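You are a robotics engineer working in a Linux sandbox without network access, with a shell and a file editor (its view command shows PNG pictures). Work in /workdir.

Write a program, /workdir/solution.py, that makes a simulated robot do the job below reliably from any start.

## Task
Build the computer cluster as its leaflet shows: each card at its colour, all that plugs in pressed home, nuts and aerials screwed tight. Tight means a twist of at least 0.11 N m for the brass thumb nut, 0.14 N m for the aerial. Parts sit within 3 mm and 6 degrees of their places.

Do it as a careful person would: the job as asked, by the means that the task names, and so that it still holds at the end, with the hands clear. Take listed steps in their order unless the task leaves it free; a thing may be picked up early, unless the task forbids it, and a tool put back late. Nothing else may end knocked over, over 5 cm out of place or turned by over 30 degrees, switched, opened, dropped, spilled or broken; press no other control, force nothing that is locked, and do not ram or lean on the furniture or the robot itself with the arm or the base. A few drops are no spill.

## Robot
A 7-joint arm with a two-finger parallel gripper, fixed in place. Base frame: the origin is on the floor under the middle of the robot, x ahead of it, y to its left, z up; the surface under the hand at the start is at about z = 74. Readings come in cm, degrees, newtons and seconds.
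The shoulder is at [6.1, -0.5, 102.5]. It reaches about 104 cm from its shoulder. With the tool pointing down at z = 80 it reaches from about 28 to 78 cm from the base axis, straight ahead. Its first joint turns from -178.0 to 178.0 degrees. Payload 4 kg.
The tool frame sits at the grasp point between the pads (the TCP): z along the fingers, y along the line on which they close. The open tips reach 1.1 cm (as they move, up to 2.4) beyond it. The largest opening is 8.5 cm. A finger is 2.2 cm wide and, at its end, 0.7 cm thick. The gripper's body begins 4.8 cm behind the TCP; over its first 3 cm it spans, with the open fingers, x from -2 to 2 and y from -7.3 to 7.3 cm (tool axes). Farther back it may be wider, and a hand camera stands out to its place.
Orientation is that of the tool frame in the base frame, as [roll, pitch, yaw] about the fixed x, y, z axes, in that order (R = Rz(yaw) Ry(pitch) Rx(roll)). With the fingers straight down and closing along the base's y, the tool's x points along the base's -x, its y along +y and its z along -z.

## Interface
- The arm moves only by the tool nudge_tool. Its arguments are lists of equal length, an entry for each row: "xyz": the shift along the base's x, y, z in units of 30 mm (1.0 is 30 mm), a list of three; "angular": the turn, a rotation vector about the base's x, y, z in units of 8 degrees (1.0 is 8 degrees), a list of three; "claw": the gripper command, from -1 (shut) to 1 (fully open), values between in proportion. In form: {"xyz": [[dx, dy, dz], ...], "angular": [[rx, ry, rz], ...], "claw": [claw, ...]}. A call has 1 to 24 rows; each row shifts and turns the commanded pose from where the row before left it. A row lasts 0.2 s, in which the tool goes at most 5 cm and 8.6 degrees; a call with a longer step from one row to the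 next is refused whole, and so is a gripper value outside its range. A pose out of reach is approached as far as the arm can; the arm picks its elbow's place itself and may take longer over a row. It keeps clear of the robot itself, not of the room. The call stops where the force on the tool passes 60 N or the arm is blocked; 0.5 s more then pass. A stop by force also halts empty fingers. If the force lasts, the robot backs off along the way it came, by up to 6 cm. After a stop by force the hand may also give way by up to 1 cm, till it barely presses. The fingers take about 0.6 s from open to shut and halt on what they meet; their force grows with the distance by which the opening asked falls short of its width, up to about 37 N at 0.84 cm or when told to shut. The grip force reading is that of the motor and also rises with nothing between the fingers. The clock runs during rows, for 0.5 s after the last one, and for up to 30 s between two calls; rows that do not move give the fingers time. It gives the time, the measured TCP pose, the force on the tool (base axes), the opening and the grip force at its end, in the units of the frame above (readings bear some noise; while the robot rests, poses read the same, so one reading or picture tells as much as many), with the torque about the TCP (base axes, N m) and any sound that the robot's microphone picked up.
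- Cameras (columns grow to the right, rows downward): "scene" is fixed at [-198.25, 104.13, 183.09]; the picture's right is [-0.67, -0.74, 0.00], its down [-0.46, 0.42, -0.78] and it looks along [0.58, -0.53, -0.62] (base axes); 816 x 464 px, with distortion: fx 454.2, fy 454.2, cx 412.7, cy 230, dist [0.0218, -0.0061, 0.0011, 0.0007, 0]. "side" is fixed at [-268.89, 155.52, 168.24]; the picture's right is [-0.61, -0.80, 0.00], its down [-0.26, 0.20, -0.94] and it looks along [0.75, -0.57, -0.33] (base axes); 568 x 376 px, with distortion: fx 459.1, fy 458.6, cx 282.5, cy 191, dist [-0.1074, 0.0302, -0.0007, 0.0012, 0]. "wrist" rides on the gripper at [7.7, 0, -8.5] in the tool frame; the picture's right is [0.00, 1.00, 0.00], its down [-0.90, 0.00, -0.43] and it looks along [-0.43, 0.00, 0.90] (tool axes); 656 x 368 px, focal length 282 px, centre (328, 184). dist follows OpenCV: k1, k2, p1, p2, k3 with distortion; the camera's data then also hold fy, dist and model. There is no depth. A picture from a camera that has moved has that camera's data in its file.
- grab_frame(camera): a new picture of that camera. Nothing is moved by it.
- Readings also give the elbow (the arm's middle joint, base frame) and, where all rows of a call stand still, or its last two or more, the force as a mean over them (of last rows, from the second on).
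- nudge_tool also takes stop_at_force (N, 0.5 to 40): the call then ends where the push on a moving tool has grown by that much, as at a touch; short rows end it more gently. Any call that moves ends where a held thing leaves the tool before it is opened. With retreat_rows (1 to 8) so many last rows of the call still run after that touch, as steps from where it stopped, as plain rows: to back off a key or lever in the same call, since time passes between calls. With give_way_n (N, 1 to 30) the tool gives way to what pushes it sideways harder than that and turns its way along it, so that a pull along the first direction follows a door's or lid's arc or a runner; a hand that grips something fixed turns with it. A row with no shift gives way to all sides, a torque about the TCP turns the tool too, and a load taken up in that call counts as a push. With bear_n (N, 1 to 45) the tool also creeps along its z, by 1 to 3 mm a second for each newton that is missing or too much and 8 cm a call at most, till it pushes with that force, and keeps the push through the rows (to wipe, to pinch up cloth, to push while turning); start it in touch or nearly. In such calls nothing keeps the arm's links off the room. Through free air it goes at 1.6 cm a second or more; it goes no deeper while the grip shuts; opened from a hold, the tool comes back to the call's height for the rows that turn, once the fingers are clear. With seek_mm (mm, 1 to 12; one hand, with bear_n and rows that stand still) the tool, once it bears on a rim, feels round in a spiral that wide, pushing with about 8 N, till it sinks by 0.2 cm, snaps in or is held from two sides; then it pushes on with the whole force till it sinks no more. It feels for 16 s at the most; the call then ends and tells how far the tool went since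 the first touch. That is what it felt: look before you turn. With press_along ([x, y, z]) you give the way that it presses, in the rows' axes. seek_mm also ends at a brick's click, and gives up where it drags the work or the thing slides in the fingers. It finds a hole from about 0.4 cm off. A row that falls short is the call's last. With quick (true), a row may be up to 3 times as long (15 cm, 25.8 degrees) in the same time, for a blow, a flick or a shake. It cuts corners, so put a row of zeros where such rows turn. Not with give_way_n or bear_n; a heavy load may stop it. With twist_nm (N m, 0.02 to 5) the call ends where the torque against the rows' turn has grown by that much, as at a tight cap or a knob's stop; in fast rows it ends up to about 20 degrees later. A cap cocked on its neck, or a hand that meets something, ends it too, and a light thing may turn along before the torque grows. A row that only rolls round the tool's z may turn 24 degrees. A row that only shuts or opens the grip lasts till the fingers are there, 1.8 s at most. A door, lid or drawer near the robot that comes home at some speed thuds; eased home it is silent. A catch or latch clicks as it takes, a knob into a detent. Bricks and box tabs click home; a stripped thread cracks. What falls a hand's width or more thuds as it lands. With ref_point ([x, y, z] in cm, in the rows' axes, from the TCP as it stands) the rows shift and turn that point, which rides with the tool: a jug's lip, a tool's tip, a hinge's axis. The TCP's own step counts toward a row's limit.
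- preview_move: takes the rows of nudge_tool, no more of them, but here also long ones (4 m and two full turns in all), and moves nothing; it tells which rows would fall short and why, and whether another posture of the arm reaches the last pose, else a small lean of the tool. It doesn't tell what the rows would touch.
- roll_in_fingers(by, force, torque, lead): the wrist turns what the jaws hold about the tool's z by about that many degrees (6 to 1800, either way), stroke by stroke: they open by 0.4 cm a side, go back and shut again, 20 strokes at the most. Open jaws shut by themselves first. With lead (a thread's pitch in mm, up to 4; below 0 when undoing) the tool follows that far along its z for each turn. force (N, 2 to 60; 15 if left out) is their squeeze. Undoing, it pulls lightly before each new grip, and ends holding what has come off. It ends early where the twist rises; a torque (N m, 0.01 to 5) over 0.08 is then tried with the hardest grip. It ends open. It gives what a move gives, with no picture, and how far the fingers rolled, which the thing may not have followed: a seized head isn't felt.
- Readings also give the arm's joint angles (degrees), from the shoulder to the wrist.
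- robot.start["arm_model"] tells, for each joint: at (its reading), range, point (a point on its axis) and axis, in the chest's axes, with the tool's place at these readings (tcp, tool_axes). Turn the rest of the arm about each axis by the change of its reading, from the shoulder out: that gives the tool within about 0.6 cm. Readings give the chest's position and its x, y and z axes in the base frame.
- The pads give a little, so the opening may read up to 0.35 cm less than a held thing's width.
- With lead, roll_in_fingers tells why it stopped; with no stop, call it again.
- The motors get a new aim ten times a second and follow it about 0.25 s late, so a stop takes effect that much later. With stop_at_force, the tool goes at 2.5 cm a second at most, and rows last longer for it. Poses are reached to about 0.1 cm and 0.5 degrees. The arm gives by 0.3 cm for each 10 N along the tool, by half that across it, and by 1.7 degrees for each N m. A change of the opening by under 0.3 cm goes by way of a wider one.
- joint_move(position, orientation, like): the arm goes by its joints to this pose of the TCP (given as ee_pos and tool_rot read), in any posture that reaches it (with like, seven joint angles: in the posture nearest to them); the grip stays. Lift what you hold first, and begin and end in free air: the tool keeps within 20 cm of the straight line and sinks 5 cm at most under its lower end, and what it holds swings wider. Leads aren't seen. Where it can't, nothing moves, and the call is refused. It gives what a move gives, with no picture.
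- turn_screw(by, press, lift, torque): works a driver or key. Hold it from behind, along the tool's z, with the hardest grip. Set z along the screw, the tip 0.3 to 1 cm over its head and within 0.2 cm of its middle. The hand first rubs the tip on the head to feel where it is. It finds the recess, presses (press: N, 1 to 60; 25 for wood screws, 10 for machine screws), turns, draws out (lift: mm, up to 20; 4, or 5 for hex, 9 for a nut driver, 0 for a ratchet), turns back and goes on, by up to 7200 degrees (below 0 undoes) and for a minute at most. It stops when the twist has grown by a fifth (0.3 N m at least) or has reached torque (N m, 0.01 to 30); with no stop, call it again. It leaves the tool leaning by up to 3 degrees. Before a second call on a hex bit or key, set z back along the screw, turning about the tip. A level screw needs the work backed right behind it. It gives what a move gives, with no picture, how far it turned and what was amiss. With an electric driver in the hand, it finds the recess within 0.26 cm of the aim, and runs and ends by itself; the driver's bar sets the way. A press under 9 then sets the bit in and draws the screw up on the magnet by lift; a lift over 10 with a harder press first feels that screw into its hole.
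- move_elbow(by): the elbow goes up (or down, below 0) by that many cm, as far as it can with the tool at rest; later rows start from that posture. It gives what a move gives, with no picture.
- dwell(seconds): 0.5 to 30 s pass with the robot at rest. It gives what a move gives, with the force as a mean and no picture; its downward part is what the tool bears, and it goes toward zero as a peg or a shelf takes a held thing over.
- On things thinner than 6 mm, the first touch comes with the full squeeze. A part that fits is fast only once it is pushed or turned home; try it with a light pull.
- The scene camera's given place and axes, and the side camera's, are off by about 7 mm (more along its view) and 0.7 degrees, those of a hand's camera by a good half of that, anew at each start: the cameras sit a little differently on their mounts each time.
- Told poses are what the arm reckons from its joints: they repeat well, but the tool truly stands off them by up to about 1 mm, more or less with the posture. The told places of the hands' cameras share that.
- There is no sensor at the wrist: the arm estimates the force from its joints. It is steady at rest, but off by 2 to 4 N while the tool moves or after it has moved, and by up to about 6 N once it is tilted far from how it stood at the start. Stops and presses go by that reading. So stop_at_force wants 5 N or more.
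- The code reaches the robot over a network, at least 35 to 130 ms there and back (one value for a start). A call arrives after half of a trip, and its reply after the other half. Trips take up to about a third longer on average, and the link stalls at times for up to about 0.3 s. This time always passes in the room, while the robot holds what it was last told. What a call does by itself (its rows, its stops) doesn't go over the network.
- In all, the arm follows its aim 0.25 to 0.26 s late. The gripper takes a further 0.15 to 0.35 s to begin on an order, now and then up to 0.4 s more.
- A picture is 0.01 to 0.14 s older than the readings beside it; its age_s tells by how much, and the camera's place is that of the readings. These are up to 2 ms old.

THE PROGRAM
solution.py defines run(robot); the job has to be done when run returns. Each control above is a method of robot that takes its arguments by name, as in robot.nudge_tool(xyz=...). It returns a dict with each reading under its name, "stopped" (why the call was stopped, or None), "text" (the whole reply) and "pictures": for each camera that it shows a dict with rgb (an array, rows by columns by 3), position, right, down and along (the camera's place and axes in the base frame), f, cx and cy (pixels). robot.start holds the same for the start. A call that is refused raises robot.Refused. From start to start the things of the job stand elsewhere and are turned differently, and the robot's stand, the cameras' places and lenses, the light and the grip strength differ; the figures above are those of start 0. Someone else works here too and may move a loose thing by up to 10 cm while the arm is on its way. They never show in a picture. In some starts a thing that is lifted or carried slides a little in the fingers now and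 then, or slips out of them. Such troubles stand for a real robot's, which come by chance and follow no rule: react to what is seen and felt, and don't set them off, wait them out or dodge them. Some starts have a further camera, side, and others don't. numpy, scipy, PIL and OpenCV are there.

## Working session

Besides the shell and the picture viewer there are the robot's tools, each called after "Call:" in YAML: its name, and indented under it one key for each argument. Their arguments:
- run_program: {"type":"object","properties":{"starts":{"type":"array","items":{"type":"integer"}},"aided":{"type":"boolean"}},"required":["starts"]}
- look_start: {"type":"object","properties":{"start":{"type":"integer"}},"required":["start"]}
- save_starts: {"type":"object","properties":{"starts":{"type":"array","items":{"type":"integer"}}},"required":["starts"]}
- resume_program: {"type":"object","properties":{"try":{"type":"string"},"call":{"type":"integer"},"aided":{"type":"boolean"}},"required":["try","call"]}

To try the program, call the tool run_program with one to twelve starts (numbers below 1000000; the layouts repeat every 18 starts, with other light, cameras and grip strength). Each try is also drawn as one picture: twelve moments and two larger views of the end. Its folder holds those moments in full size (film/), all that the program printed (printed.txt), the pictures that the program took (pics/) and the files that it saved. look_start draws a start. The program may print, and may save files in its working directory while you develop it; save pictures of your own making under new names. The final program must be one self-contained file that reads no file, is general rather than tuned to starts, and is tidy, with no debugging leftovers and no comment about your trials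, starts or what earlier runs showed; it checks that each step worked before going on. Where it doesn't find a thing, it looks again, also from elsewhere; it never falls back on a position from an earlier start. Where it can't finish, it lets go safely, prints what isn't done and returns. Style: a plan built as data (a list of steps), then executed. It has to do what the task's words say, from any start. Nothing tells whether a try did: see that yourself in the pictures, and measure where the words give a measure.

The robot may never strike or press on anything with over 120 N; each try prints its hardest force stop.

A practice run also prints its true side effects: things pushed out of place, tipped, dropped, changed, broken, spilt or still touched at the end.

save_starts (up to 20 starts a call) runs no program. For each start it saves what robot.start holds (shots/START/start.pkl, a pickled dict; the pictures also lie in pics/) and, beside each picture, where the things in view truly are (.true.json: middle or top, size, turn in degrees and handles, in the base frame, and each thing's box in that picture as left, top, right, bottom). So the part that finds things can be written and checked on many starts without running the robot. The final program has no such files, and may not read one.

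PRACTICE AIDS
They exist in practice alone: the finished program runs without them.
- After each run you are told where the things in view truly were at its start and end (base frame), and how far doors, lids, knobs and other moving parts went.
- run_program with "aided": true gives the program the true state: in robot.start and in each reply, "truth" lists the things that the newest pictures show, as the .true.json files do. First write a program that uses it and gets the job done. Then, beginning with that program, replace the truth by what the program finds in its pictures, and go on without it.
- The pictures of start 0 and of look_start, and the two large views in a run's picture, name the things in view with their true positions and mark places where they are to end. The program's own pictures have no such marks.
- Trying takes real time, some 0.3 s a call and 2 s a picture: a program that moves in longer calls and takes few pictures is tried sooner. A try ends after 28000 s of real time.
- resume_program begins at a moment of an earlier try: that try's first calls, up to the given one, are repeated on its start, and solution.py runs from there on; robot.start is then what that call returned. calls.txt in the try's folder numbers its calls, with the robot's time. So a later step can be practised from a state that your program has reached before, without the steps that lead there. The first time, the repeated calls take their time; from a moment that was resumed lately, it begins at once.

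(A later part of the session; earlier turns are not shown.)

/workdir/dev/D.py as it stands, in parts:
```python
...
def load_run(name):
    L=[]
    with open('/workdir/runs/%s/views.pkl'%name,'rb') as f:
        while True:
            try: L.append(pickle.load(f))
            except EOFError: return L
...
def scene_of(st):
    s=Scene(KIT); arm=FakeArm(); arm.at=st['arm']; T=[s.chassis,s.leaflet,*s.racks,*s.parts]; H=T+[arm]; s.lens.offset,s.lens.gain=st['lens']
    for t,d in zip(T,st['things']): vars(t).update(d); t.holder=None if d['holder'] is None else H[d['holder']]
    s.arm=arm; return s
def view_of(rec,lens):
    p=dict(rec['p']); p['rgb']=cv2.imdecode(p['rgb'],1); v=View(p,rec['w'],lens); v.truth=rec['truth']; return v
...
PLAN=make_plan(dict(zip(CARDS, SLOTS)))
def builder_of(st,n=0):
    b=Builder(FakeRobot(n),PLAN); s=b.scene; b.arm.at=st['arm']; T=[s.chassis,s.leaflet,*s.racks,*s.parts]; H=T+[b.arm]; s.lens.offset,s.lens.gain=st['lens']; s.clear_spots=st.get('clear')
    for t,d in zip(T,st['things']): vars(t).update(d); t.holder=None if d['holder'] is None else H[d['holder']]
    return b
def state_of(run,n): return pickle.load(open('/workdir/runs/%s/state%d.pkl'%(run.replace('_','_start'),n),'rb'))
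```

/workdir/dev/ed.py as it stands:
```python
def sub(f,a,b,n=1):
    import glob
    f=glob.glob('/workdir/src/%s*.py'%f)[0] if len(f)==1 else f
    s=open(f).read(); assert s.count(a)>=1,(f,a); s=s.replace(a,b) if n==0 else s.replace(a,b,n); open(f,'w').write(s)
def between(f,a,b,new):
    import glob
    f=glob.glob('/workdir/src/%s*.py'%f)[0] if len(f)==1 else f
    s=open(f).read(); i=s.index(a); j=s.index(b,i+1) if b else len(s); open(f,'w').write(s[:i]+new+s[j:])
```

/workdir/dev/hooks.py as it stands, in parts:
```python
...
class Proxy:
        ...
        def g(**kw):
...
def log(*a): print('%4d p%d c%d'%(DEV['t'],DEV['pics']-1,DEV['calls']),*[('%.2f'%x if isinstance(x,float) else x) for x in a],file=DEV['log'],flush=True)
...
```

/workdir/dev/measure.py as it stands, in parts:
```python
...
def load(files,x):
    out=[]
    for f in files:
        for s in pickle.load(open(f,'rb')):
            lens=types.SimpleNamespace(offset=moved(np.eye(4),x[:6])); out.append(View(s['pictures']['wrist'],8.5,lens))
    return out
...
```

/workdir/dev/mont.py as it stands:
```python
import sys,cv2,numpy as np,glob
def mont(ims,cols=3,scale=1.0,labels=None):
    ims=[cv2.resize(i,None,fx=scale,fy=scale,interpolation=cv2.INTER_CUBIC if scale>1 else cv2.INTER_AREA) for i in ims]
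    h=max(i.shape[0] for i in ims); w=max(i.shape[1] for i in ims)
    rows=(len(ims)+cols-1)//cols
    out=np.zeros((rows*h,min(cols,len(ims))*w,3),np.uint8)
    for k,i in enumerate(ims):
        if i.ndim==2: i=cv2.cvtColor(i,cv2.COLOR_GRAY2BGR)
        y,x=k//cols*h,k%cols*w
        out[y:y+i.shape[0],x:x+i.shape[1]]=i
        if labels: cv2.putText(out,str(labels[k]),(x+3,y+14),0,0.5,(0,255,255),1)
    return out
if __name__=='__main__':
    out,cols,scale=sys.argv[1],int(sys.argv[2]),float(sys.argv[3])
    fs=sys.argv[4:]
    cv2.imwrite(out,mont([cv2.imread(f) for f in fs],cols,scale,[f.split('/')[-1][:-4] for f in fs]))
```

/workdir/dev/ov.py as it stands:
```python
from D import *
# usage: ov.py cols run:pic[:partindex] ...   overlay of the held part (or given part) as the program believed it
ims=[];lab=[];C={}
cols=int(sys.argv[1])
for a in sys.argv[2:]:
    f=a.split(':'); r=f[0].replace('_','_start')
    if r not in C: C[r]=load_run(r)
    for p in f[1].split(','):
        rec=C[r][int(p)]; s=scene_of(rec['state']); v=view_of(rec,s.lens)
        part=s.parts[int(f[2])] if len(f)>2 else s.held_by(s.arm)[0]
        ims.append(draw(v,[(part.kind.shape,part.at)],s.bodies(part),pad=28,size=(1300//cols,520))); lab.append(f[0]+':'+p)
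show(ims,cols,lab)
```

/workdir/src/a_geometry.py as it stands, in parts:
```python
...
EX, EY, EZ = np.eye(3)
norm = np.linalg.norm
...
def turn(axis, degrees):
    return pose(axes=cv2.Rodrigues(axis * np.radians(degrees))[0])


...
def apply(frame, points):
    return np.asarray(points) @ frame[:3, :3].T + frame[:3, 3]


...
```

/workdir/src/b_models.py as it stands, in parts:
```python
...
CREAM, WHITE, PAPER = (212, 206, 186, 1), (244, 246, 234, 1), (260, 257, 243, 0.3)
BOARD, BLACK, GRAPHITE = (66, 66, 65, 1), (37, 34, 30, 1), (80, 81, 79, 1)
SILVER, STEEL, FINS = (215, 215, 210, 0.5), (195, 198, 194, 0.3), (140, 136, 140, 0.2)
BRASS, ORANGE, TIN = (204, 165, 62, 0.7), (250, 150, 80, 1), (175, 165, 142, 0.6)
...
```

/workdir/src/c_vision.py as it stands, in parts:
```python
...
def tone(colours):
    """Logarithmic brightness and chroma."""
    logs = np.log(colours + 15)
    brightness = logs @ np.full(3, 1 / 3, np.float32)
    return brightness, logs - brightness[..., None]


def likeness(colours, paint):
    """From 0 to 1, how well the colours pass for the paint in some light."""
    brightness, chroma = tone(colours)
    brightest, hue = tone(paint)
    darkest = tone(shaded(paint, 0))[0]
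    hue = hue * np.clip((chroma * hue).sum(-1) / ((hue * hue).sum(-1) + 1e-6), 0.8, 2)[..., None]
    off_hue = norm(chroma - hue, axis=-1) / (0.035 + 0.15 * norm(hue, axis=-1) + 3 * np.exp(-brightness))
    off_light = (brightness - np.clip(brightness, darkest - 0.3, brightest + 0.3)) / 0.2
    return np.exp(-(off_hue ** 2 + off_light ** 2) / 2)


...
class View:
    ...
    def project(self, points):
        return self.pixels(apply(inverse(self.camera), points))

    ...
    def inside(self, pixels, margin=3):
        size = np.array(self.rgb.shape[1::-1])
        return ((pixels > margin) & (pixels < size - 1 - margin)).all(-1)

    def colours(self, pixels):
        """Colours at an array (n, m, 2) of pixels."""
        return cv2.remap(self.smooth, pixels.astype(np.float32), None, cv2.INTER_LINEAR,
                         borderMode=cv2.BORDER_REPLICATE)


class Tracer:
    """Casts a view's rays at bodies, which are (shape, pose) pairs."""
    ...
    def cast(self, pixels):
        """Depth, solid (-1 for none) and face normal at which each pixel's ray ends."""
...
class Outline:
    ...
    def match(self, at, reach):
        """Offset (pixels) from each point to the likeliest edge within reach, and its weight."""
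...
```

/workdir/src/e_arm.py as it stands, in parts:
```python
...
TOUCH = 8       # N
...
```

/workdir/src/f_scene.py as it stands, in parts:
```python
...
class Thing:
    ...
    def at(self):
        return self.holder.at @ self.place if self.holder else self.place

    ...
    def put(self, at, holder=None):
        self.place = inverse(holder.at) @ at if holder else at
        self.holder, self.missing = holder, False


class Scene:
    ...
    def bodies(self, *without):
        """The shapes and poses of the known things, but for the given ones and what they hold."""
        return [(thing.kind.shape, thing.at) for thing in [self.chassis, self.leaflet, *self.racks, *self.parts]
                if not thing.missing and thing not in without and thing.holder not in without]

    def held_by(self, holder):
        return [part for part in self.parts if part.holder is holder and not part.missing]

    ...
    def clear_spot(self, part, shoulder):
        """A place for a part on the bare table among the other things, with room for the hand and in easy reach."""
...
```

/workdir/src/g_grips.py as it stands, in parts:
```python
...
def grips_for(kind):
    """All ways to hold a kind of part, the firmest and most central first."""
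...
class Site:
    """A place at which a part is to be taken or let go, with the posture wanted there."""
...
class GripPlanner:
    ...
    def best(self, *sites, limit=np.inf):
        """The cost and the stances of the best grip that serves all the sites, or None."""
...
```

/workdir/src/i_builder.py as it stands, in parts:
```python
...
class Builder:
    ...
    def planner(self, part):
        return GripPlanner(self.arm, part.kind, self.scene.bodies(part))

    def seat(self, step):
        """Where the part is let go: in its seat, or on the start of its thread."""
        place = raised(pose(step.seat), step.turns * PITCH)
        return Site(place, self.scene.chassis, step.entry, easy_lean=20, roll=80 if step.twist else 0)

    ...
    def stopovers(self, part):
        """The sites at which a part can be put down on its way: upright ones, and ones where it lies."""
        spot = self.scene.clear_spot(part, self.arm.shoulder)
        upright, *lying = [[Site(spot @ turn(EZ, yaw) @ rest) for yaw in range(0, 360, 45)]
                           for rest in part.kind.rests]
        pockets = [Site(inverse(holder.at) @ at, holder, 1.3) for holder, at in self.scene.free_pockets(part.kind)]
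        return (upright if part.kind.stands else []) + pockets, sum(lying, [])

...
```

View /workdir/v/a.png

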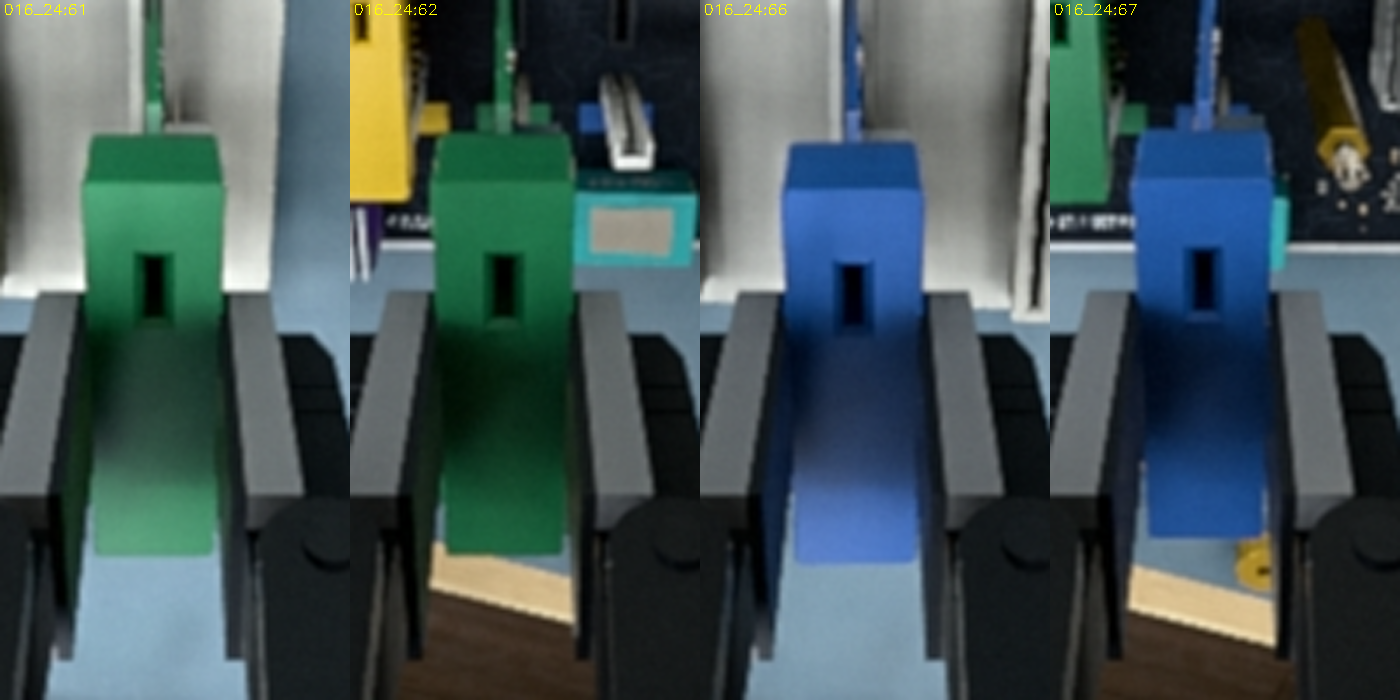

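```bash
cd /workdir && cat > dev/L.sh <<'E'
#!/bin/bash
# L.sh run from to [grep]
awk "/=== STEP $2 /,/=== STEP $3 /" /workdir/runs/${1/_/_start}/log.txt | grep -E "${4:-.}" | tr -s ' ' | sed -e 's/stopped in row [0-9]*: the force on the tool changed by as mu[a-z ]*/TOUCH /' -e 's/-0\. /0 /g; s/-0\.\]/0]/g; s/\[ /[/g; s/ \]/]/g; s/ c[0-9]* / /; s/\(\.[0-9][0-9]\)[0-9]*/\1/g; s/\b0\.\([0-9]\)/.\1/g; s/None/-/g' | cut -c1-170
E
chmod +x dev/L.sh; dev/L.sh 016_29 0 99 'seek|SETB|roll' | cut -c1-110; dev/L.sh 016_29 12 13 | head -20;  dev/L.sh 016_24 16 99 | grep -v 'follow chassis'
```

```text
 78 p15 plan power module cost 1.82 w2.5 grip [0. 0. 1.66] lean0 roll66 open4.3 c0.06 | lean0 roll72 open3.0 c
 103 p19 seek power module [0 .04 .54] TOUCH - - F [-.6, .0, -.5] w 2.60 j7 65.10 ERR [-.1 .09 -.03] yaw-0 til
 112 p19 seek power module [.05 .01 -.03] it sank and bears again, or is held from t snap [.02, -.03, -.54] F 
 122 p22 plan radio module cost 1.96 w2.4 grip [0. 0. 1.66] lean0 roll52 open4.2 c0.04 | lean0 roll86 open2.9 
 149 p26 seek radio module [.06 -.13 .47] TOUCH - - F [-.5, 1.0, -.8] w 2.41 j7 81.40 ERR [.04 -.15 -.11] yaw1
 159 p26 seek radio module [.08 -.18 -.01] it sank and bears again, or is held from t snap [-.07, -.26, -.49] 
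 163 p27 plan dust filter cost .57 w0.8 grip [0. 0 5.45] lean0 roll20 open2.6 c0.05 | lean0 roll-24 open2.6 c0
 188 p31 seek dust filter [.07 .1 .04] - - F [1.4, -.2, 6.8] w .81 j7 -16.40 ERR [.08 .04 -.03] yaw-0 tilt0/1
 208 p34 plan fan cost 3.11 w2.0 grip [0. 1.03 4.37] lean0 roll-54 open3.8 c0.04 | lean0 roll-21 open2.5 c2.08
 233 p38 seek fan [.09 -.02 .07] TOUCH - - F [1.1, -1.4, 1.0] w 2.00 j7 -12.30 ERR [.07 .01 -.02] yaw0 tilt0/1
 246 p39 plan drive cost .48 w0.8 grip [0. 0 5.65] lean0 roll16 open2.6 c0.04 | lean0 roll6 open2.6 c0.02 True
 270 p43 seek drive [.08 .02 .08] TOUCH - F [-1.9, -1.5, .9] w .81 j7 13.50 ERR [-.01 -.04 .03] yaw-0 tilt0/0
 275 p44 plan drive cost 1.20 w0.8 grip [0. 0 6.25] lean1 roll12 open2.6 c0.00 | lean0 roll2 open1.3 c0.72 Tru
 294 p48 seek drive [-.01 .02 2.2] TOUCH - - F [-.5, -.1, 2.1] w .81 j7 8.70 ERR [-.1 -.1 .15] yaw-0 tilt0/1
 298 p48 seek drive [-.06 -.12 .14] it sank and bears again, or is held from t snap [.05, -.04, -2.03] F [-1.5
 303 p49 plan red card cost 1.74 w1.6 grip [0. .98 7.4] lean3 roll-29 open2.4 c0.49 | lean0 roll-15 open3.4 c0
 329 p53 seek red card [.02 .04 .61] TOUCH - - F [-.6, .3, -.2] w 1.60 j7 -9.50 ERR [-.05 -.02 -.03] yaw-0 til
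 331 p53 seek red card [.07 .09 .03] snap - F [-3.9, -4.9, 29.3] w 1.60 j7 -9.50 ERR [.01 .03 -.01] yaw0 tilt0
 336 p54 plan yellow card cost 2.86 w1.6 grip [0. 0 7.4] lean3 roll-34 open2.4 c0.51 | lean0 roll-12 open2.1 c
 361 p58 seek yellow card [.11 .05 .71] TOUCH - - F [-1.1, -.6, .2] w 1.60 j7 -6.20 ERR [-.03 .04 .06] yaw0 ti
 363 p58 seek yellow card [.11 .07 .08] snap - F [-5.4, -8.2, 28.9] w 1.60 j7 -6.30 ERR [-.05 .04 .03] yaw0 ti
 368 p59 plan green card cost 2.43 w1.6 grip [0. 0 7.4] lean3 roll-26 open3.4 c0.07 | lean0 roll-8 open2.1 c1.
 391 p63 seek green card [.04 .03 .61] TOUCH - - F [-1.8, .7, .5] w 1.60 j7 -3.10 ERR [-.04 -.02 .07] yaw1 til
 393 p63 seek green card [.07 .06 .06] snap - F [-6.3, -7.3, 30.6] w 1.60 j7 -3.20 ERR [-.02 -.01 .02] yaw-0 t
 399 p64 plan blue card cost 2.43 w1.6 grip [0. 0 7.4] lean3 roll-32 open3.4 c0.08 | lean0 roll-4 open2.1 c1.6
 423 p68 seek blue card [.01 -.04 .61] TOUCH - - F [.8, -1.1, -.8] w 1.60 j7 1.80 ERR [-.08 -.07 -.02] yaw0 ti
 425 p68 seek blue card [.05 .03 0] snap - F [-5.3, -5.9, 29.5] w 1.60 j7 1.70 ERR [-.06 -.02 -.03] yaw0 tilt0
 438 p71 plan locking bar cost 1.84 w1.5 grip [0. 0 .14] lean0 roll25 open3.3 c0.01 | lean0 roll80 open3.3 c0.
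 464 p75 seek locking bar [0 .01 .03] - - F [-.2, -.7, 3.1] w 1.48 j7 70.60 ERR [-.03 .05 0] yaw-0 tilt0/0
 481 p78 plan thumb nut cost .79 w2.2 grip [0. 0 .29] lean0 roll-6 open4.0 c0.05 | lean0 roll86 open4.0 c0.00 
 502 p82 seek thumb nut [.05 -.06 -.2] - - F [1.2, .0, .6] w 2.16 j7 74.00 
 546 p83 roll thumb nut [.07 -.09 -.05] - 480.00 F [-1.5, -.5, .4] w 3.20 j7 -31.90 
 585 p83 roll thumb nut [.06 -.08 -.18] - 480.00 F [-.4, .0, -.4] w 3.31 j7 -34.00 
 623 p83 roll thumb nut [.06 -.08 -.33] - 480.00 F [-.5, .5, .2] w 3.28 j7 -34.20 
 662 p83 roll thumb nut [.03 -.13 -.45] - 480.00 F [-.3, .8, -.2] w 3.20 j7 -34.00 
 685 p83 roll thumb nut [.04 -.03 -.51] the twist at the wrist rose to the torque asked for - 252.00 F [.4, .0
 691 p85 plan thumb nut cost .74 w2.2 grip [0. 0 .29] lean0 roll4 open4.0 c0.00 | lean0 roll74 open4.0 c0.00 T
 706 p87 SETBACK thumb nut stopped in row 1: the held thing left the tool; the commanded pose is now the measu
 721 p92 SETBACK thumb nut no grip was found for it
 727 p94 SETBACK thumb nut no grip was found for it
 727 p94 plan boot stick cost .91 w0.8 grip [0. 0 1.57] lean0 roll-48 open2.0 c0.17 | lean0 roll-15 open2.6 c0
 752 p98 seek boot stick [.02 .04 .41] TOUCH - - F [-.4, -1.5, .0] w .81 j7 -14.00 ERR [-.01 -.05 -.04] yaw1 t
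 754 p98 seek boot stick [.05 .08 .07] snap - F [-3.3, -4.9, 23.2] w .81 j7 -14.00 ERR [.02 -.01 .02] yaw1 til
 759 p99 plan boot stick cost 1.12 w0.8 grip [0. 0 1.82] lean0 roll-40 open2.0 c0.16 | lean0 roll-11 open2.0 c
 783 p103 seek boot stick [.03 .02 .54] TOUCH - - F [-.9, -.2, 1.7] w .81 j7 -9.90 ERR [.03 -.04 -.1] yaw-0 ti
 786 p103 seek boot stick [.01 -.01 .05] it sank and bears again, or is held from t snap [-.02, -.01, -.48] F 
 790 p104 plan boot stick cost 1.13 w0.8 grip [0. 0 1.82] lean1 roll-43 open2.0 c0.17 | lean0 roll-8 open2.0 c
 813 p108 seek boot stick [.09 .09 .51] TOUCH - - F [-.6, -.7, .8] w .81 j7 -5.60 ERR [.06 -.02 -.02] yaw-0 ti
 821 p108 seek boot stick [.09 .09 .05] it sank and bears again, or is held from t snap [-.02, .04, -.44] F [-
 825 p109 plan boot stick cost .99 w0.8 grip [0. 0 1.82] lean0 roll-46 open2.6 c0.03 | lean0 roll-4 open2.0 c0
 849 p113 seek boot stick [.04 .06 .26] TOUCH - - F [-1.6, .1, -.7] w .81 j7 -2.00 ERR [-.05 -.03 -.18] yaw0 t
 851 p113 seek boot stick [.11 .1 -.06] snap - F [-3.8, -5.1, 21.7] w .81 j7 -2.10 ERR [.02 -.1 -.1] yaw1 tilt
 856 p114 plan aerial cost .37 w1.2 grip [0 0. 4.3] lean0 roll-32 open3.0 c0.01 | lean0 roll84 open3.0 c0.00 T
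 884 p118 seek aerial [.07 -.06 -.24] - - F [-.5, -1.7, .5] w 1.12 j7 72.60 
 930 p119 roll aerial [.09 -.07 -.11] - 480.00 F [-.3, -1.4, -1.1] w 1.76 j7 -34.80 
 969 p119 roll aerial [.07 -.1 -.23] - 480.00 F [-.4, .9, .7] w 1.76 j7 -37.00 
 990 p119 roll aerial [.11 -.04 -.22] the twist at the wrist rose to the torque asked for - 117.00 F [-1.6, -1
 992 p119 plan aerial cost .35 w1.2 grip [0 0. 4.3] lean0 roll-6 open3.0 c0.00 | lean0 roll80 open3.0 c0.00 Tr
1016 p123 seek aerial [.03 -.03 -.13] - - F [-1.0, -2.7, 4.0] w 1.12 j7 65.70 
1061 p124 roll aerial [0. -.06 .02] - 480.00 F [-2.1, .4, 1.1] w 1.76 j7 -37.40 
1099 p124 roll aerial [.08 -.14 -.25] - 480.00 F [-1.0, -.1, .2] w 1.76 j7 -38.20 
1119 p124 roll aerial [.09 -.07 -.22] the twist at the wrist rose to the torque asked for - 118.00 F [-.6, -.9
 687 p83 === STEP 12 thumb nut real 901 cpu 67 mem 260
 691 p85 inspect thumb nut .45 at [16. 36.05 74.63] [0 0. 1.] d [0. 0 0] [0. 0. .3] [.44 .45]
 691 p85 plan thumb nut cost .74 w2.2 grip [0. 0 .29] lean0 roll4 open4.0 c0.00 | lean0 roll74 open4.0 c0.00 True
 694 p86 follow thumb nut .64 d [0. .03 0] [0 0 -.7] 
 702 p86 gripped thumb nut 2.20 2.12
 702 p87 imprinted thumb nut
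 706 p87 ! nudge_tool - stopped in row 1: the held thing left the tool; the commande [16.1, 35.97, 88.28] [.7, .5, .9] .00
 706 p87 SETBACK thumb nut stopped in row 1: the held thing left the tool; the commanded pose is now the measured one
 721 p92 inspect thumb nut .56 at [20.65 34.66 74.63] [0. 0 -1.] d [0. 0 0] [0 0. .7] [.56 .56]
 721 p92 SETBACK thumb nut no grip was found for it
 727 p94 inspect thumb nut .57 at [20.65 34.64 74.63] [0. 0 -1.] d [0. -.01 0] [0 0. .5] [.57 .56]
 727 p94 SETBACK thumb nut no grip was found for it
 727 p94 SKIPPED the thumb nut could not be put in
 727 p94 === STEP 13 boot stick real 953 cpu 73 mem 260
1095 p110 === STEP 16 boot stick real 1491 cpu 81 mem 261
1095 p110 plan boot stick cost .99 w0.8 grip [0. 0 1.82] lean0 roll-33 open2.6 c0.02 | lean0 roll27 open2.0 c0.25 True
1100 p111 follow boot stick .51 d [-.01 -.01 0.] [0 -.5 0.] ERR [.04 -.04 -.02] yaw-0 tilt0/0
1106 p111 gripped boot stick .77 .79
1106 p112 imprinted boot stick
1112 p113 imprint [0. .9 0.] .57 .57 .59
1112 p113 held boot stick .25 d [.07 0. 0] [0. .9 0.] ERR [.02 .05 -.1] yaw-1 tilt1/1
1115 p114 imprint [.04 .3 2.] .61 .61 .64
1115 p114 held boot stick .33 d [-.06 0 .04] [0 -.6 0] ERR [-.03 .02 -.12] yaw0 tilt1/1
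1118 p114 before boot stick [.02 -.01 1.43] ERR [-.01 .02 -.11] yaw0 tilt0/0
1120 p114 seek boot stick [-.02 -.04 -.21] - - F [-.5, .4, .9] w .79 j7 21.80 ERR [-.05 .09 -.05] yaw0 tilt0/0
1122 p114 seek boot stick [.27 .1 -2.93] - - F [-.5, -4.4, 19.0] w .79 j7 22.30 ERR [-.05 .11 -.07] yaw0 tilt1/1
1128 p115 confirm boot stick .08 d [.01 0 .06] [0 .5 -.1] ERR [3.2 -1.48 -.07] yaw-1 tilt1/5
1133 p117 confirm boot stick .01 d [.01 0 -.08] [0. .4 0] ERR [3.2 -1.48 -.21] yaw-1 tilt0/5
1133 p117 SETBACK boot stick it is not in its place
1137 p119 inspect boot stick .07 at [48.4 32.24 84.47] [0 0 1.] d [-.08 -.59 0] [0 0. -9.6] ERR [3.1 -2.06 -.13] yaw-11 tilt0/5 [.07]
1146 p122 pocket boot stick .14 d [0. -.02 0.] [0. .1 0] ERR [-22.31 2.25 -8.42] yaw-20 tilt0/0
1146 p122 pocket boot stick .17 d [-.03 -.04 0] [0. -.5 0.] ERR [-24.67 4.63 -8.42] yaw-20 tilt1/0
1146 p122 pocket boot stick .16 d [.02 -.03 0.] [0. .2 0.] ERR [-27.14 7.07 -8.42] yaw-20 tilt0/0
1146 p122 pocket boot stick .06 d [.01 -.01 0] [0. 0. 0.] ERR [-29.54 9.45 -8.42] yaw-20 tilt0/0
1176 p131 pocket boot stick .16 d [-.11 -.06 0] [0. -.7 0] ERR [-22.19 2.18 -8.42] yaw-20 tilt1/0
1176 p131 pocket boot stick .19 d [-.12 -.06 0] [0. -.3 -.1] ERR [-24.6 4.59 -8.42] yaw-20 tilt0/0
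1176 p131 pocket boot stick .23 d [-.16 -.06 0] [0. -1.5 -.1] ERR [-26.94 6.93 -8.42] yaw-20 tilt2/0
1176 p131 pocket boot stick .17 d [-.17 -.05 0] [0. -2.5 -.2] ERR [-29.33 9.3 -8.42] yaw-20 tilt2/0
1180 p131 unwind 6.01 4.36 [71.7, 15.2, -37.2, 127.3, 9.0, 53.2, -18.6]
1184 p132 inspect boot stick .35 at [-7.51 19.27 74.76] [0 1. 0] d [.31 .22 0] [0 0 -3.9] ERR [-47.31 -17.63 -9.84] yaw-45 tilt90/0 [.26 .35]
1184 p132 plan boot stick cost 8.06 w0.8 grip [0 -.18 2.25] lean45 roll-52 open2.6 c1.69 | lean45 roll46 open1.3 c5.11 True
1186 p132 unwind 2.10 5.99 [53.3, 28.3, -23.8, 132.2, -27.3, 51.2, -29.5]
1188 p132 SETBACK boot stick it found no way there; nothing moved
1188 p132 plan boot stick cost 8.06 w0.8 grip [0 -.18 2.25] lean45 roll-52 open2.6 c1.69 | lean45 roll46 open1.3 c5.11 True
1189 p132 unwind 10.06 5.95 [50.1, 13.5, -25.0, 125.3, -27.4, 71.7, -35.8]
1190 p132 SETBACK boot stick it found no way there; nothing moved
1190 p132 SKIPPED the boot stick could not be put in
1190 p132 === STEP 17 aerial real 1613 cpu 91 mem 261
1190 p132 plan aerial cost .36 w1.2 grip [0 0. 4.3] lean0 roll-23 open3.0 c0.01 | lean0 roll82 open3.0 c0.00 True
1194 p133 follow aerial .76 d [.06 -.02 0] [0. -.3 .1] 
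1194 p133 follow aerial .73 d [.05 .01 0] [0 -.1 0.] 
1200 p133 gripped aerial 1.22 1.12
1200 p134 imprinted aerial
1208 p135 imprint [-.04 -.9 0.] .12 .12 .26
1208 p135 held aerial .31 d [-.11 0 -.04] [0. -.9 0] 
1213 p136 imprint [-.12 -.9 0.] .17 .17 .29
1213 p136 held aerial .41 d [0 .04 -.08] [-.2 0 0] 
1215 p136 before aerial [-.07 -.03 1.46] 
1217 p136 seek aerial [-.12 .07 .08] - - F [-1.2, .6, 3.3] w 1.12 j7 62.60 
1223 p137 confirm aerial .14 d [0 -.01 -.08] [.1 0 0.] 
1228 p139 confirm aerial .18 d [0. -.01 -.09] [0. 0 0] 
1228 p139 SETBACK aerial it is not in its place
1232 p141 inspect aerial .00 at [34.65 45.94 81.69] [0 0. 1.] d [0. 0. 0.] [0. 0. 0.] []
1240 p144 pocket aerial .00 d [0 0. 0.] [0 -.1 0] 
1265 p153 pocket aerial .00 d [.03 -.11 0] [0. .6 0] 
1272 p155 inspect aerial .22 at [11.55 22.51 74.53] [.71 .71 -.04] d [-.01 0. 0] [0 0 0.] [.17 .22]
1278 p157 inspect aerial .25 at [10.87 22.36 74.53] [.71 .71 -.04] d [.09 .01 0] [0. 0 .1] [.13 .25]
1278 p157 plan aerial cost 3.32 w1.2 grip [0 -.22 7.48] lean28 roll130 open3.0 c0.86 | lean28 roll-134 open3.0 c0.87 False
1285 p158 follow aerial .16 d [.19 -.36 0.] [0. 0. -2.7] 
1292 p160 inspect aerial .16 at [11.34 22.14 74.53] [0. -1. -.04] d [4.18 -7.23 0] [-74. -130.6 -55.8] [.16 .15]
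1300 p163 pocket aerial .00 d [0 -.01 0.] [0. .1 0] 
1306 p165 inspect aerial .28 at [23.39 17.78 74.53] [.71 .71 -.04] d [.09 -.1 0] [0. 0. 0.] [.18 .28]
1306 p165 SETBACK aerial it was not where it had been seen
1306 p165 plan aerial cost 7.69 w1.2 grip [0 .22 5.83] lean32 roll128 open3.0 c1.07 | lean60 roll80 open3.0 c5.00 True
1310 p166 follow aerial .22 d [-.15 -.04 0] [0. 0 .3] 
1316 p168 inspect aerial .18 at [16.93 17.28 74.53] [.71 .71 -.04] d [.01 .04 0] [0. 0. -.1] [.07 .18]
1324 p171 pocket aerial hidden
1333 p173 inspect aerial .21 at [-4.67 15.06 78.45] [0 0. 1.] d [.02 0. 0.] [0. 0. -.2] [.1 .21]
1338 p175 inspect aerial .38 at [17.92 23.15 74.53] [.71 .71 -.04] d [.01 -.01 0] [0 0 0] [.1 .38]
1338 p175 SETBACK aerial it was not where it had been seen
1338 p175 SKIPPED the aerial could not be put in
1338 p175 === STEP 18 aerial real 1797 cpu 105 mem 261
1338 p175 plan aerial cost 7.56 w1.2 grip [0 -.22 5.83] lean32 roll41 open3.0 c0.87 | lean60 roll103 open3.0 c5.06 True
1342 p176 follow aerial .20 d [.03 -.11 0.] [0 0 -.3] 
1347 p178 inspect aerial .29 at [11.65 22.36 74.53] [.71 .71 -.04] d [-.57 -.01 0] [0 0. .2] [.27 .29]
1347 p178 SETBACK aerial it was not where it had been seen
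1347 p178 plan aerial cost 7.56 w1.2 grip [0 -.22 5.83] lean32 roll-44 open3.0 c0.87 | lean60 roll103 open3.0 c5.06 True
1350 p179 follow aerial .01 d [.06 -.16 0.] [0 0 0] 
1355 p181 inspect aerial .28 at [13.3 22.16 74.53] [.71 .71 -.04] d [0. 0 0.] [0. 0. -.1] [.24 .28]
1355 p181 SETBACK aerial it was not where it had been seen
1355 p181 plan aerial cost 1.76 w1.2 grip [0. 0. 3.8] lean13 roll-56 open3.0 c0.18 | lean13 roll50 open3.0 c0.24 False
1360 p182 follow aerial .02 d [.17 .17 0.] [0 0. 3.] 
1365 p184 inspect aerial .19 at [17.11 15.8 74.53] [.71 .71 -.04] d [-.58 -.32 0.] [0. 0. -5.1] [.07 .19]
1375 p187 pocket aerial .00 d [0 -.01 0.] [0. 0 0] 
1382 p189 inspect aerial .24 at [-4.39 15.17 78.45] [0 0. 1.] d [.02 .01 0.] [0. 0. -.6] [.08 .24]
1388 p191 inspect aerial .29 at [10.73 22.23 74.53] [.71 .71 -.04] d [-.11 0 0] [0 0 0] [.25 .29]
1388 p191 SETBACK aerial it was not where it had been seen
1388 p191 SKIPPED the aerial could not be put in
1390 p191 end real 1860
```

```bash
cd /workdir && ls runs | tr '\n' ' '; for f in runs/*/log.txt; do grep -A1 -H "! nudge_tool.*left the tool" $f | tr -s ' ' | sed -e 's/stopped in row [0-9]*: the held[^[]*//; s/runs.//; s/.log.txt//' | cut -c1-110 | paste - - ; done
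```

```text
002_start12 003_start11 004_start11 005_start11 006_start11 007_start11 008_start11 009_start11 010_start11 011_start0 011_start1 011_start2 012_start10 012_start12 012_start13 012_start14 012_start15 012_start3 012_start4 012_start5 012_start6 012_start7 012_start8 012_start9 013_start4 013_start8 014_start18 014_start19 014_start20 014_start21 014_start22 014_start23 014_start24 014_start25 014_start27 014_start28 014_start29 014_start31 015_start18 015_start21 015_start23 015_start24 015_start25 015_start28 015_start29 015_start31 016_start24 016_start29 014_start18: 80 p16 c39 ! nudge_tool None [57.46, 9.52, 81.27] [-0.8, -1.4, 1.0] 0.00	014_start18- 80 p16 c39 SETBACK power module 
014_start25: 217 p27 c89 ! nudge_tool None [35.68, 53.28, 94.83] [-2.0, -0.1, -1.8] 0.00	014_start25- 217 p27 c89 SETBACK dust filter 
015_start18: 161 p22 c66 ! nudge_tool thud [43.99, 34.73, 91.1] [-1.3, -1.4, 0.6] 0.00	015_start18- 161 p22 c66 SETBACK radio module 
--	015_start18: 431 p55 c211 ! nudge_tool None [39.44, 49.82, 91.59] [-0.3, -1.1, -0.5] 0.00
015_start18- 431 p55 c211 SETBACK red card 	
015_start25: 568 p74 c320 ! nudge_tool None [35.61, 36.29, 88.58] [-1.1, -1.4, -0.7] 0.00	015_start25- 568 p74 c320 SETBACK thumb nut 
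015_start28: 111 p18 c51 ! nudge_tool None [43.16, 29.81, 81.1] [0.9, 0.1, 0.2] 0.00	015_start28- 111 p18 c51 SETBACK power module 
--	015_start28:1120 p94 c410 ! nudge_tool thud [37.56, 50.55, 92.32] [3.7, -3.1, -1.2] 0.00
015_start28-1120 p94 c410 SETBACK boot stick 	
016_start29: 706 p87 c335 ! nudge_tool None [16.1, 35.97, 88.28] [0.7, 0.5, 0.9] 0.00	016_start29- 706 p87 c335 SETBACK thumb nut 
```

```bash
cd /workdir && grep -h -E "confirm (aerial|thumb)" runs/01[4-6]*/log.txt | awk '{if($5=="aerial")a=a" "$6; else n=n" "$7} END{print "aerial",a; print "nut",n}'; cd dev; rm -f ../v/a.png; python ov.py 4 016_24:136:17 016_24:137,138,139:17
```

```text
aerial  0.67 0.59 0.02 0.04 0.24 0.41 0.26 0.70 0.62 0.66 0.45 0.59 0.14 0.18 0.59 0.48
nut  0.05 0.05 0.00 0.04 0.00 0.00 0.77 0.65 0.77 0.03 0.04 0.75 0.63 0.70 0.63 0.69
```

View /workdir/v/a.png

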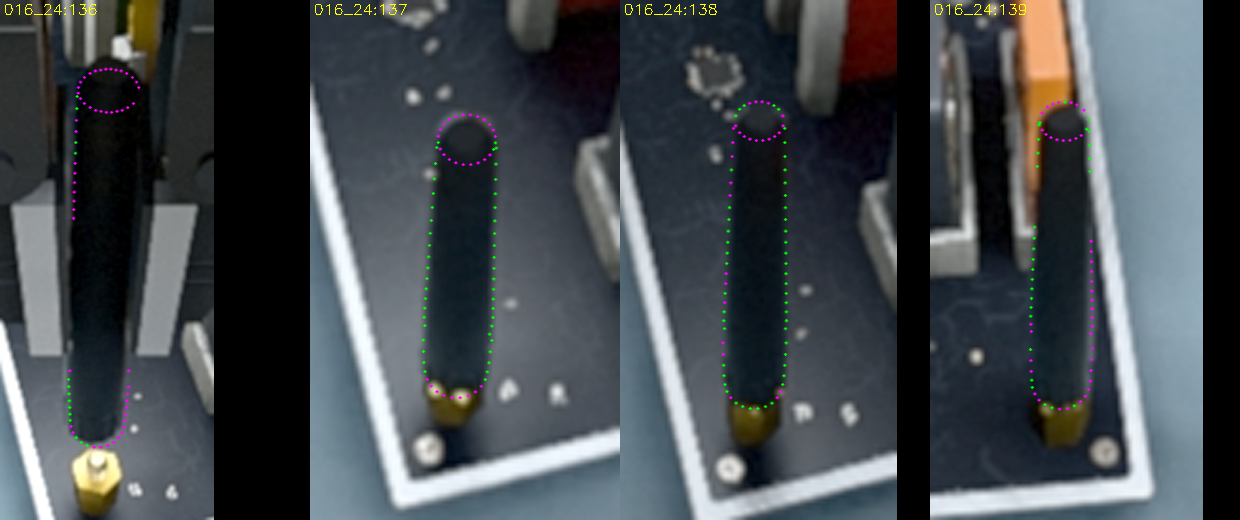

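```bash
cd /workdir/dev && cat > u11.py <<'E'
from D import *
import re,collections
out=[]
for d in sorted(glob.glob('/workdir/runs/01[4-6]_start*')):
    try: L=load_run(os.path.basename(d))
    except Exception: continue
    for l in open(d+'/log.txt'):
        m=re.match(r' *\d+ p(\d+) c\d+ (confirm|follow|inspect) ([a-z ]+) (0\.\d+)',l)
        if not m or float(m[4])<.12 or (m[3]=='chassis' and int(m[1])%7): continue
        rec=L[int(m[1])]
        if not rec['state']: continue
        s=scene_of(rec['state']); v=view_of(rec,s.lens)
        P=[p for p in s.parts+[s.chassis] if p.kind.name==m[3] and not p.missing]
        if not P: continue
        p=min(P,key=lambda p:norm(p.middle-s.arm.at[:3,3])); sh=p.kind.shape
        px=v.project(apply(p.at,sh.corners)).reshape(-1,2); n=60 if p is s.chassis else 20; g=np.stack(np.meshgrid(*np.linspace(px.min(0),px.max(0),n).T),-1).reshape(-1,2); g=g[v.inside(g)]
        if not len(g): continue
        T=Tracer(v,[(sh,p.at)]+s.bodies(p)+([(q.kind.shape,q.at) for q in s.held_by(p)])); so=T.cast(g)[1]; own=(so>=0)&(so<len(sh.solids))
        for o in((2,0),(-2,0),(0,2),(0,-2)): own&=T.cast(g+o)[1]==so
        c=v.colours(g[None])[0]
        for paint in set(x.paint for x in sh.solids):
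            k=own.copy(); k[own]=(sh.paints[so[own]]==paint).all(1)
            if k.sum()>15: out.append((d[-11:],m[2],m[3],paint,c[k]))
pickle.dump(out,open('../data/tints.pkl','wb'))
E
cat > u12.py <<'E'
from D import *
import collections
G=collections.defaultdict(list)
for r,tag,name,paint,c in pickle.load(open('../data/tints.pkl','rb')):
    G[name,paint].append(c)
ALT={(37,34,30,1):BLACK,(66,66,65,1):BOARD,(80,81,79,1):GRAPHITE,(195,198,194,.3):STEEL,(215,215,210,.5):SILVER,(204,165,62,.7):BRASS,(212,206,186,1):CREAM,(244,246,234,1):WHITE}
for (name,paint),C in sorted(G.items()):
    q=ALT.get(paint,paint); l=[likeness(c,np.float32(q[:3])).mean() for c in C]; A=np.vstack(C)
    print('%-13s'%name,q,len(C),np.round(np.percentile(l,[0,10,50]),2),'col',np.percentile(A,10,0).astype(int),np.median(A,0).astype(int),np.percentile(A,90,0).astype(int),'chroma',np.round(tone(A)[1].mean(0),2),np.round(tone(A)[1].std(0),2))
E
python u11.py && python u12.py | tr -s ' '
```

```text
aerial (37, 34, 30, 1) 62 [0. 0.05 0.68] col [5 6 3] [14 14 11] [103 104 91] chroma [ 0.04 0.04 -0.08] [0.14 0.04 0.15]
blue card (90, 135, 219, 1) 32 [0.61 0.76 0.83] col [16 54 94] [ 49 87 142] [ 97 135 200] chroma [-0.46 0.02 0.44] [0.18 0.06 0.13]
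blue card (140, 136, 140, 0.2) 1 [0.44 0.44 0.44] col [20 18 24] [52 53 46] [65 66 65] chroma [ 0.02 -0.03 0.01] [0.06 0.08 0.1 ]
boot stick (244, 246, 234, 1) 88 [0.3 0.61 0.9 ] col [151 145 129] [200 195 178] [274 267 250] chroma [ 0.04 0.02 -0.06] [0.03 0.01 0.03]
chassis (66, 66, 65, 1) 82 [0.24 0.42 0.54] col [12 14 15] [60 61 61] [157 158 155] chroma [-0.02 0.01 0.01] [0.08 0.03 0.09]
chassis (165, 155, 130, 0.3) 2 [0. 0. 0.] col [34 9 4] [90 66 55] [214 172 143] chroma [ 0.24 -0.02 -0.22] [0.5 0.25 0.39]
chassis (204, 165, 62, 0.7) 69 [0.22 0.34 0.5 ] col [28 18 0] [60 40 2] [138 108 36] chroma [ 0.49 0.24 -0.73] [0.18 0.13 0.24]
chassis (212, 206, 186, 1) 78 [0.45 0.57 0.76] col [43 40 27] [101 97 84] [202 198 183] chroma [ 0.08 0.03 -0.11] [0.08 0.04 0.1 ]
chassis (215, 215, 210, 0.5) 50 [0.21 0.48 0.8 ] col [172 158 129] [247 249 242] [289 286 276] chroma [ 0.03 0.02 -0.04] [0.06 0.02 0.07]
drive (195, 198, 194, 0.3) 63 [0.48 0.54 0.86] col [69 66 58] [126 127 123] [214 218 217] chroma [ 0.01 0.01 -0.02] [0.06 0.01 0.06]
dust filter (37, 34, 30, 1) 16 [0.1 0.13 0.26] col [7 3 0] [55 22 2] [149 74 8] chroma [ 0.58 0.13 -0.71] [0.31 0.16 0.46]
dust filter (250, 150, 80, 1) 70 [0.13 0.21 0.77] col [135 80 10] [198 118 42] [261 165 130] chroma [ 0.56 0.1 -0.66] [0.26 0.11 0.36]
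fan (80, 81, 79, 1) 26 [0.18 0.37 0.68] col [17 19 16] [62 62 60] [106 108 109] chroma [-0.01 0.02 -0.01] [0.1 0.03 0.11]
green card (90, 175, 116, 1) 24 [0.72 0.73 0.82] col [10 68 30] [33 99 55] [ 77 146 98] chroma [-0.41 0.45 -0.04] [0.16 0.13 0.07]
locking bar (215, 215, 210, 0.5) 27 [0.53 0.76 0.94] col [160 158 149] [224 232 227] [280 276 264] chroma [ 0.01 0.01 -0.02] [0.03 0.01 0.03]
power module (37, 34, 30, 1) 1 [0. 0. 0.] col [90 71 27] [117 96 48] [134 113 63] chroma [ 0.31 0.14 -0.44] [0.04 0.02 0.07]
power module (130, 96, 178, 1) 61 [0.01 0.52 0.82] col [40 14 66] [64 42 93] [116 119 139] chroma [ 0.01 -0.32 0.31] [0.06 0.2 0.16]
power module (140, 136, 140, 0.2) 66 [0.04 0.46 0.74] col [44 39 49] [114 114 114] [195 197 197] chroma [ 0. -0.03 0.02] [0.04 0.06 0.07]
radio module (72, 180, 170, 1) 56 [0.05 0.36 0.85] col [ 8 69 61] [ 44 134 125] [131 193 184] chroma [-0.54 0.31 0.23] [0.26 0.13 0.13]
radio module (175, 165, 142, 0.6) 55 [0.03 0.26 0.97] col [115 105 84] [198 188 164] [290 278 270] chroma [ 0.07 0.02 -0.1 ] [0.05 0.01 0.06]
red card (235, 92, 78, 1) 20 [0.77 0.89 0.97] col [118 19 9] [159 43 34] [221 78 70] chroma [ 0.8 -0.31 -0.5 ] [0.17 0.06 0.14]
thumb nut (204, 165, 62, 0.7) 51 [0.15 0.36 0.98] col [92 77 15] [175 138 38] [257 213 116] chroma [ 0.45 0.26 -0.71] [0.13 0.09 0.21]
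yellow card (244, 210, 112, 1) 18 [0.41 0.55 0.7 ] col [154 121 7] [220 179 44] [270 229 112] chroma [ 0.52 0.33 -0.85] [0.18 0.15 0.32]
```

```bash
cd /workdir/dev && python - <<'E'
from ed import *
sub('b','(37, 34, 30, 1)','(35, 34, 32, 1)')
sub('c','''    off_hue = norm(chroma - hue, axis=-1) / (0.035 + 0.15 * norm(hue, axis=-1) + 3 * np.exp(-brightness))
''','''    leeway = 0.025 + 0.15 * norm(hue, axis=-1) + 3 * np.exp(-brightness) + 360 * np.exp(-2 * brightest)
    off_hue = norm(chroma - hue, axis=-1) / leeway
''')
E
python u12.py | tr -s ' ' | head -1
cat > u13.py <<'E'
from D import *
b=builder_of(state_of('016_29',0),29); s=b.scene
for n in (0,1,2,3,5,9,10,12,16,18):
    b=builder_of(state_of('016_29',n),29); s=b.scene; step=PLAN[n]
    part=[p for p in s.parts if p.kind is step.kind and p.holder is not s.chassis][0]; k=part.kind
    spot=s.clear_spot(part,b.arm.shoulder); goal=b.seat(step); print(k.name,len(grips_for(k)),'stands',k.stands,spot[:2,3])
    for rest in k.rests:
        res=''; t=time.time()
        for yaw in (10,100,200,290):
            part.put(spot@turn(EZ,yaw)@rest); pl=b.planner(part); start=Site(part.at); up,ly=b.stopovers(part)
            if not pl.best(start): res+=' none'
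            elif c:=pl.best(start,goal): res+=' goal%.0f'%c[0]
            elif any(pl.best(start,x) for x in up): res+=' up'
            elif any(pl.best(start,x) and any(pl.best(x,y) for y in [goal,*up]) for x in ly): res+=' lying'
            else: res+=' FAIL'
        print('   up=',np.round(rest[2,:3],1),res,'%.1fs'%((time.time()-t)/4))
E
python u13.py
```

```text
aerial (35, 34, 32, 1) 62 [0. 0.06 0.76] col [5 6 3] [14 14 11] [103 104 91] chroma [ 0.04 0.04 -0.08] [0.14 0.04 0.15]
power module 1090 stands True [34.399 40.104]
   up= [0. 0. 1.]  none none goal4 none 3.5s
   up= [0.  0.6 0.8]  none none none none 3.0s
   up= [1. 0. 0.]  lying lying lying goal13 6.5s
   up= [0. 1. 0.]  none none none none 0.4s
   up= [-0.  0. -1.]  none none none none 3.0s
radio module 1074 stands True [34.399 40.104]
   up= [0. 0. 1.]  none none none none 3.8s
   up= [0. 1. 0.]  none none none none 0.4s
   up= [-1.  0.  0.]  FAIL FAIL FAIL none 4.6s
   up= [0.  0.7 0.7]  none none none none 0.7s
   up= [0.5 0.  0.8]  goal7 none goal6 none 3.6s
   up= [-0.  0. -1.]  none none none none 2.2s
dust filter 3234 stands False [34.399 40.104]
   up= [0. 0. 1.]  goal1 goal1 goal1 goal1 2.7s
   up= [-0. -1.  0.]  goal8 goal9 goal9 goal12 3.3s
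   up= [-0.  0. -1.]  FAIL FAIL FAIL FAIL 20.1s
   up= [1. 0. 0.]  none none none none 0.3s
fan 3276 stands True [34.399 40.104]
   up= [0. 0. 1.]  goal3 goal5 goal4 goal4 3.6s
   up= [-1.  0.  0.]  none none none none 1.3s
drive 3234 stands False [34.399 40.104]
   up= [0. 0. 1.]  goal1 goal1 goal1 goal1 2.3s
   up= [0. 1. 0.]  up up up up 4.2s
   up= [-1.  0.  0.]  none none none none 0.3s
   up= [-0.  0. -1.]  FAIL FAIL FAIL FAIL 21.0s
blue card 2088 stands False [50.399 48.104]
   up= [0. 0. 1.]  goal2 goal3 goal3 goal2 0.9s
   up= [0.  0.4 0.9]  goal3 goal4 goal4 goal3 0.6s
   up= [0. 1. 0.]  goal9 FAIL lying lying 4.1s
   up= [ 0.  0. -1.]  FAIL lying lying FAIL 4.2s
   up= [1.  0.  0.1]  goal8 goal8 lying lying 0.3s
   up= [-1.  0.  0.]  lying lying lying lying 0.9s
   up= [-0. -1.  0.]  lying up up lying 2.1s
locking bar 820 stands True [15.199 52.904]
   up= [0. 0. 1.]  goal2 goal2 goal2 goal2 0.1s
   up= [0. 1. 0.]  none none none none 0.0s
   up= [-1.  0.  0.]  goal9 lying goal9 goal9 1.1s
thumb nut 332 stands True [15.199 52.904]
   up= [0. 0. 1.]  goal1 goal1 goal1 goal1 0.1s
   up= [ 1.  -0.3  0. ]  goal7 goal7 goal9 goal7 0.9s
   up= [-0.  0. -1.]  FAIL FAIL FAIL FAIL 0.8s
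boot stick 1050 stands False [15.199 52.904]
   up= [0. 0. 1.]  goal1 goal1 goal1 goal1 1.3s
   up= [0. 1. 0.]  goal9 lying lying goal7 0.7s
   up= [-1.  0.  0.]  FAIL FAIL FAIL FAIL 1.0s
   up= [-0.  0. -1.]  lying lying FAIL FAIL 1.3s
aerial 534 stands True [15.199 52.904]
   up= [0. 0. 1.]  goal0 goal0 goal0 goal0 0.0s
   up= [ 0.7  0.7 -0. ]  goal8 goal8 goal8 goal8 0.3s
   up= [-0.  0. -1.]  lying lying lying lying 0.6s
```

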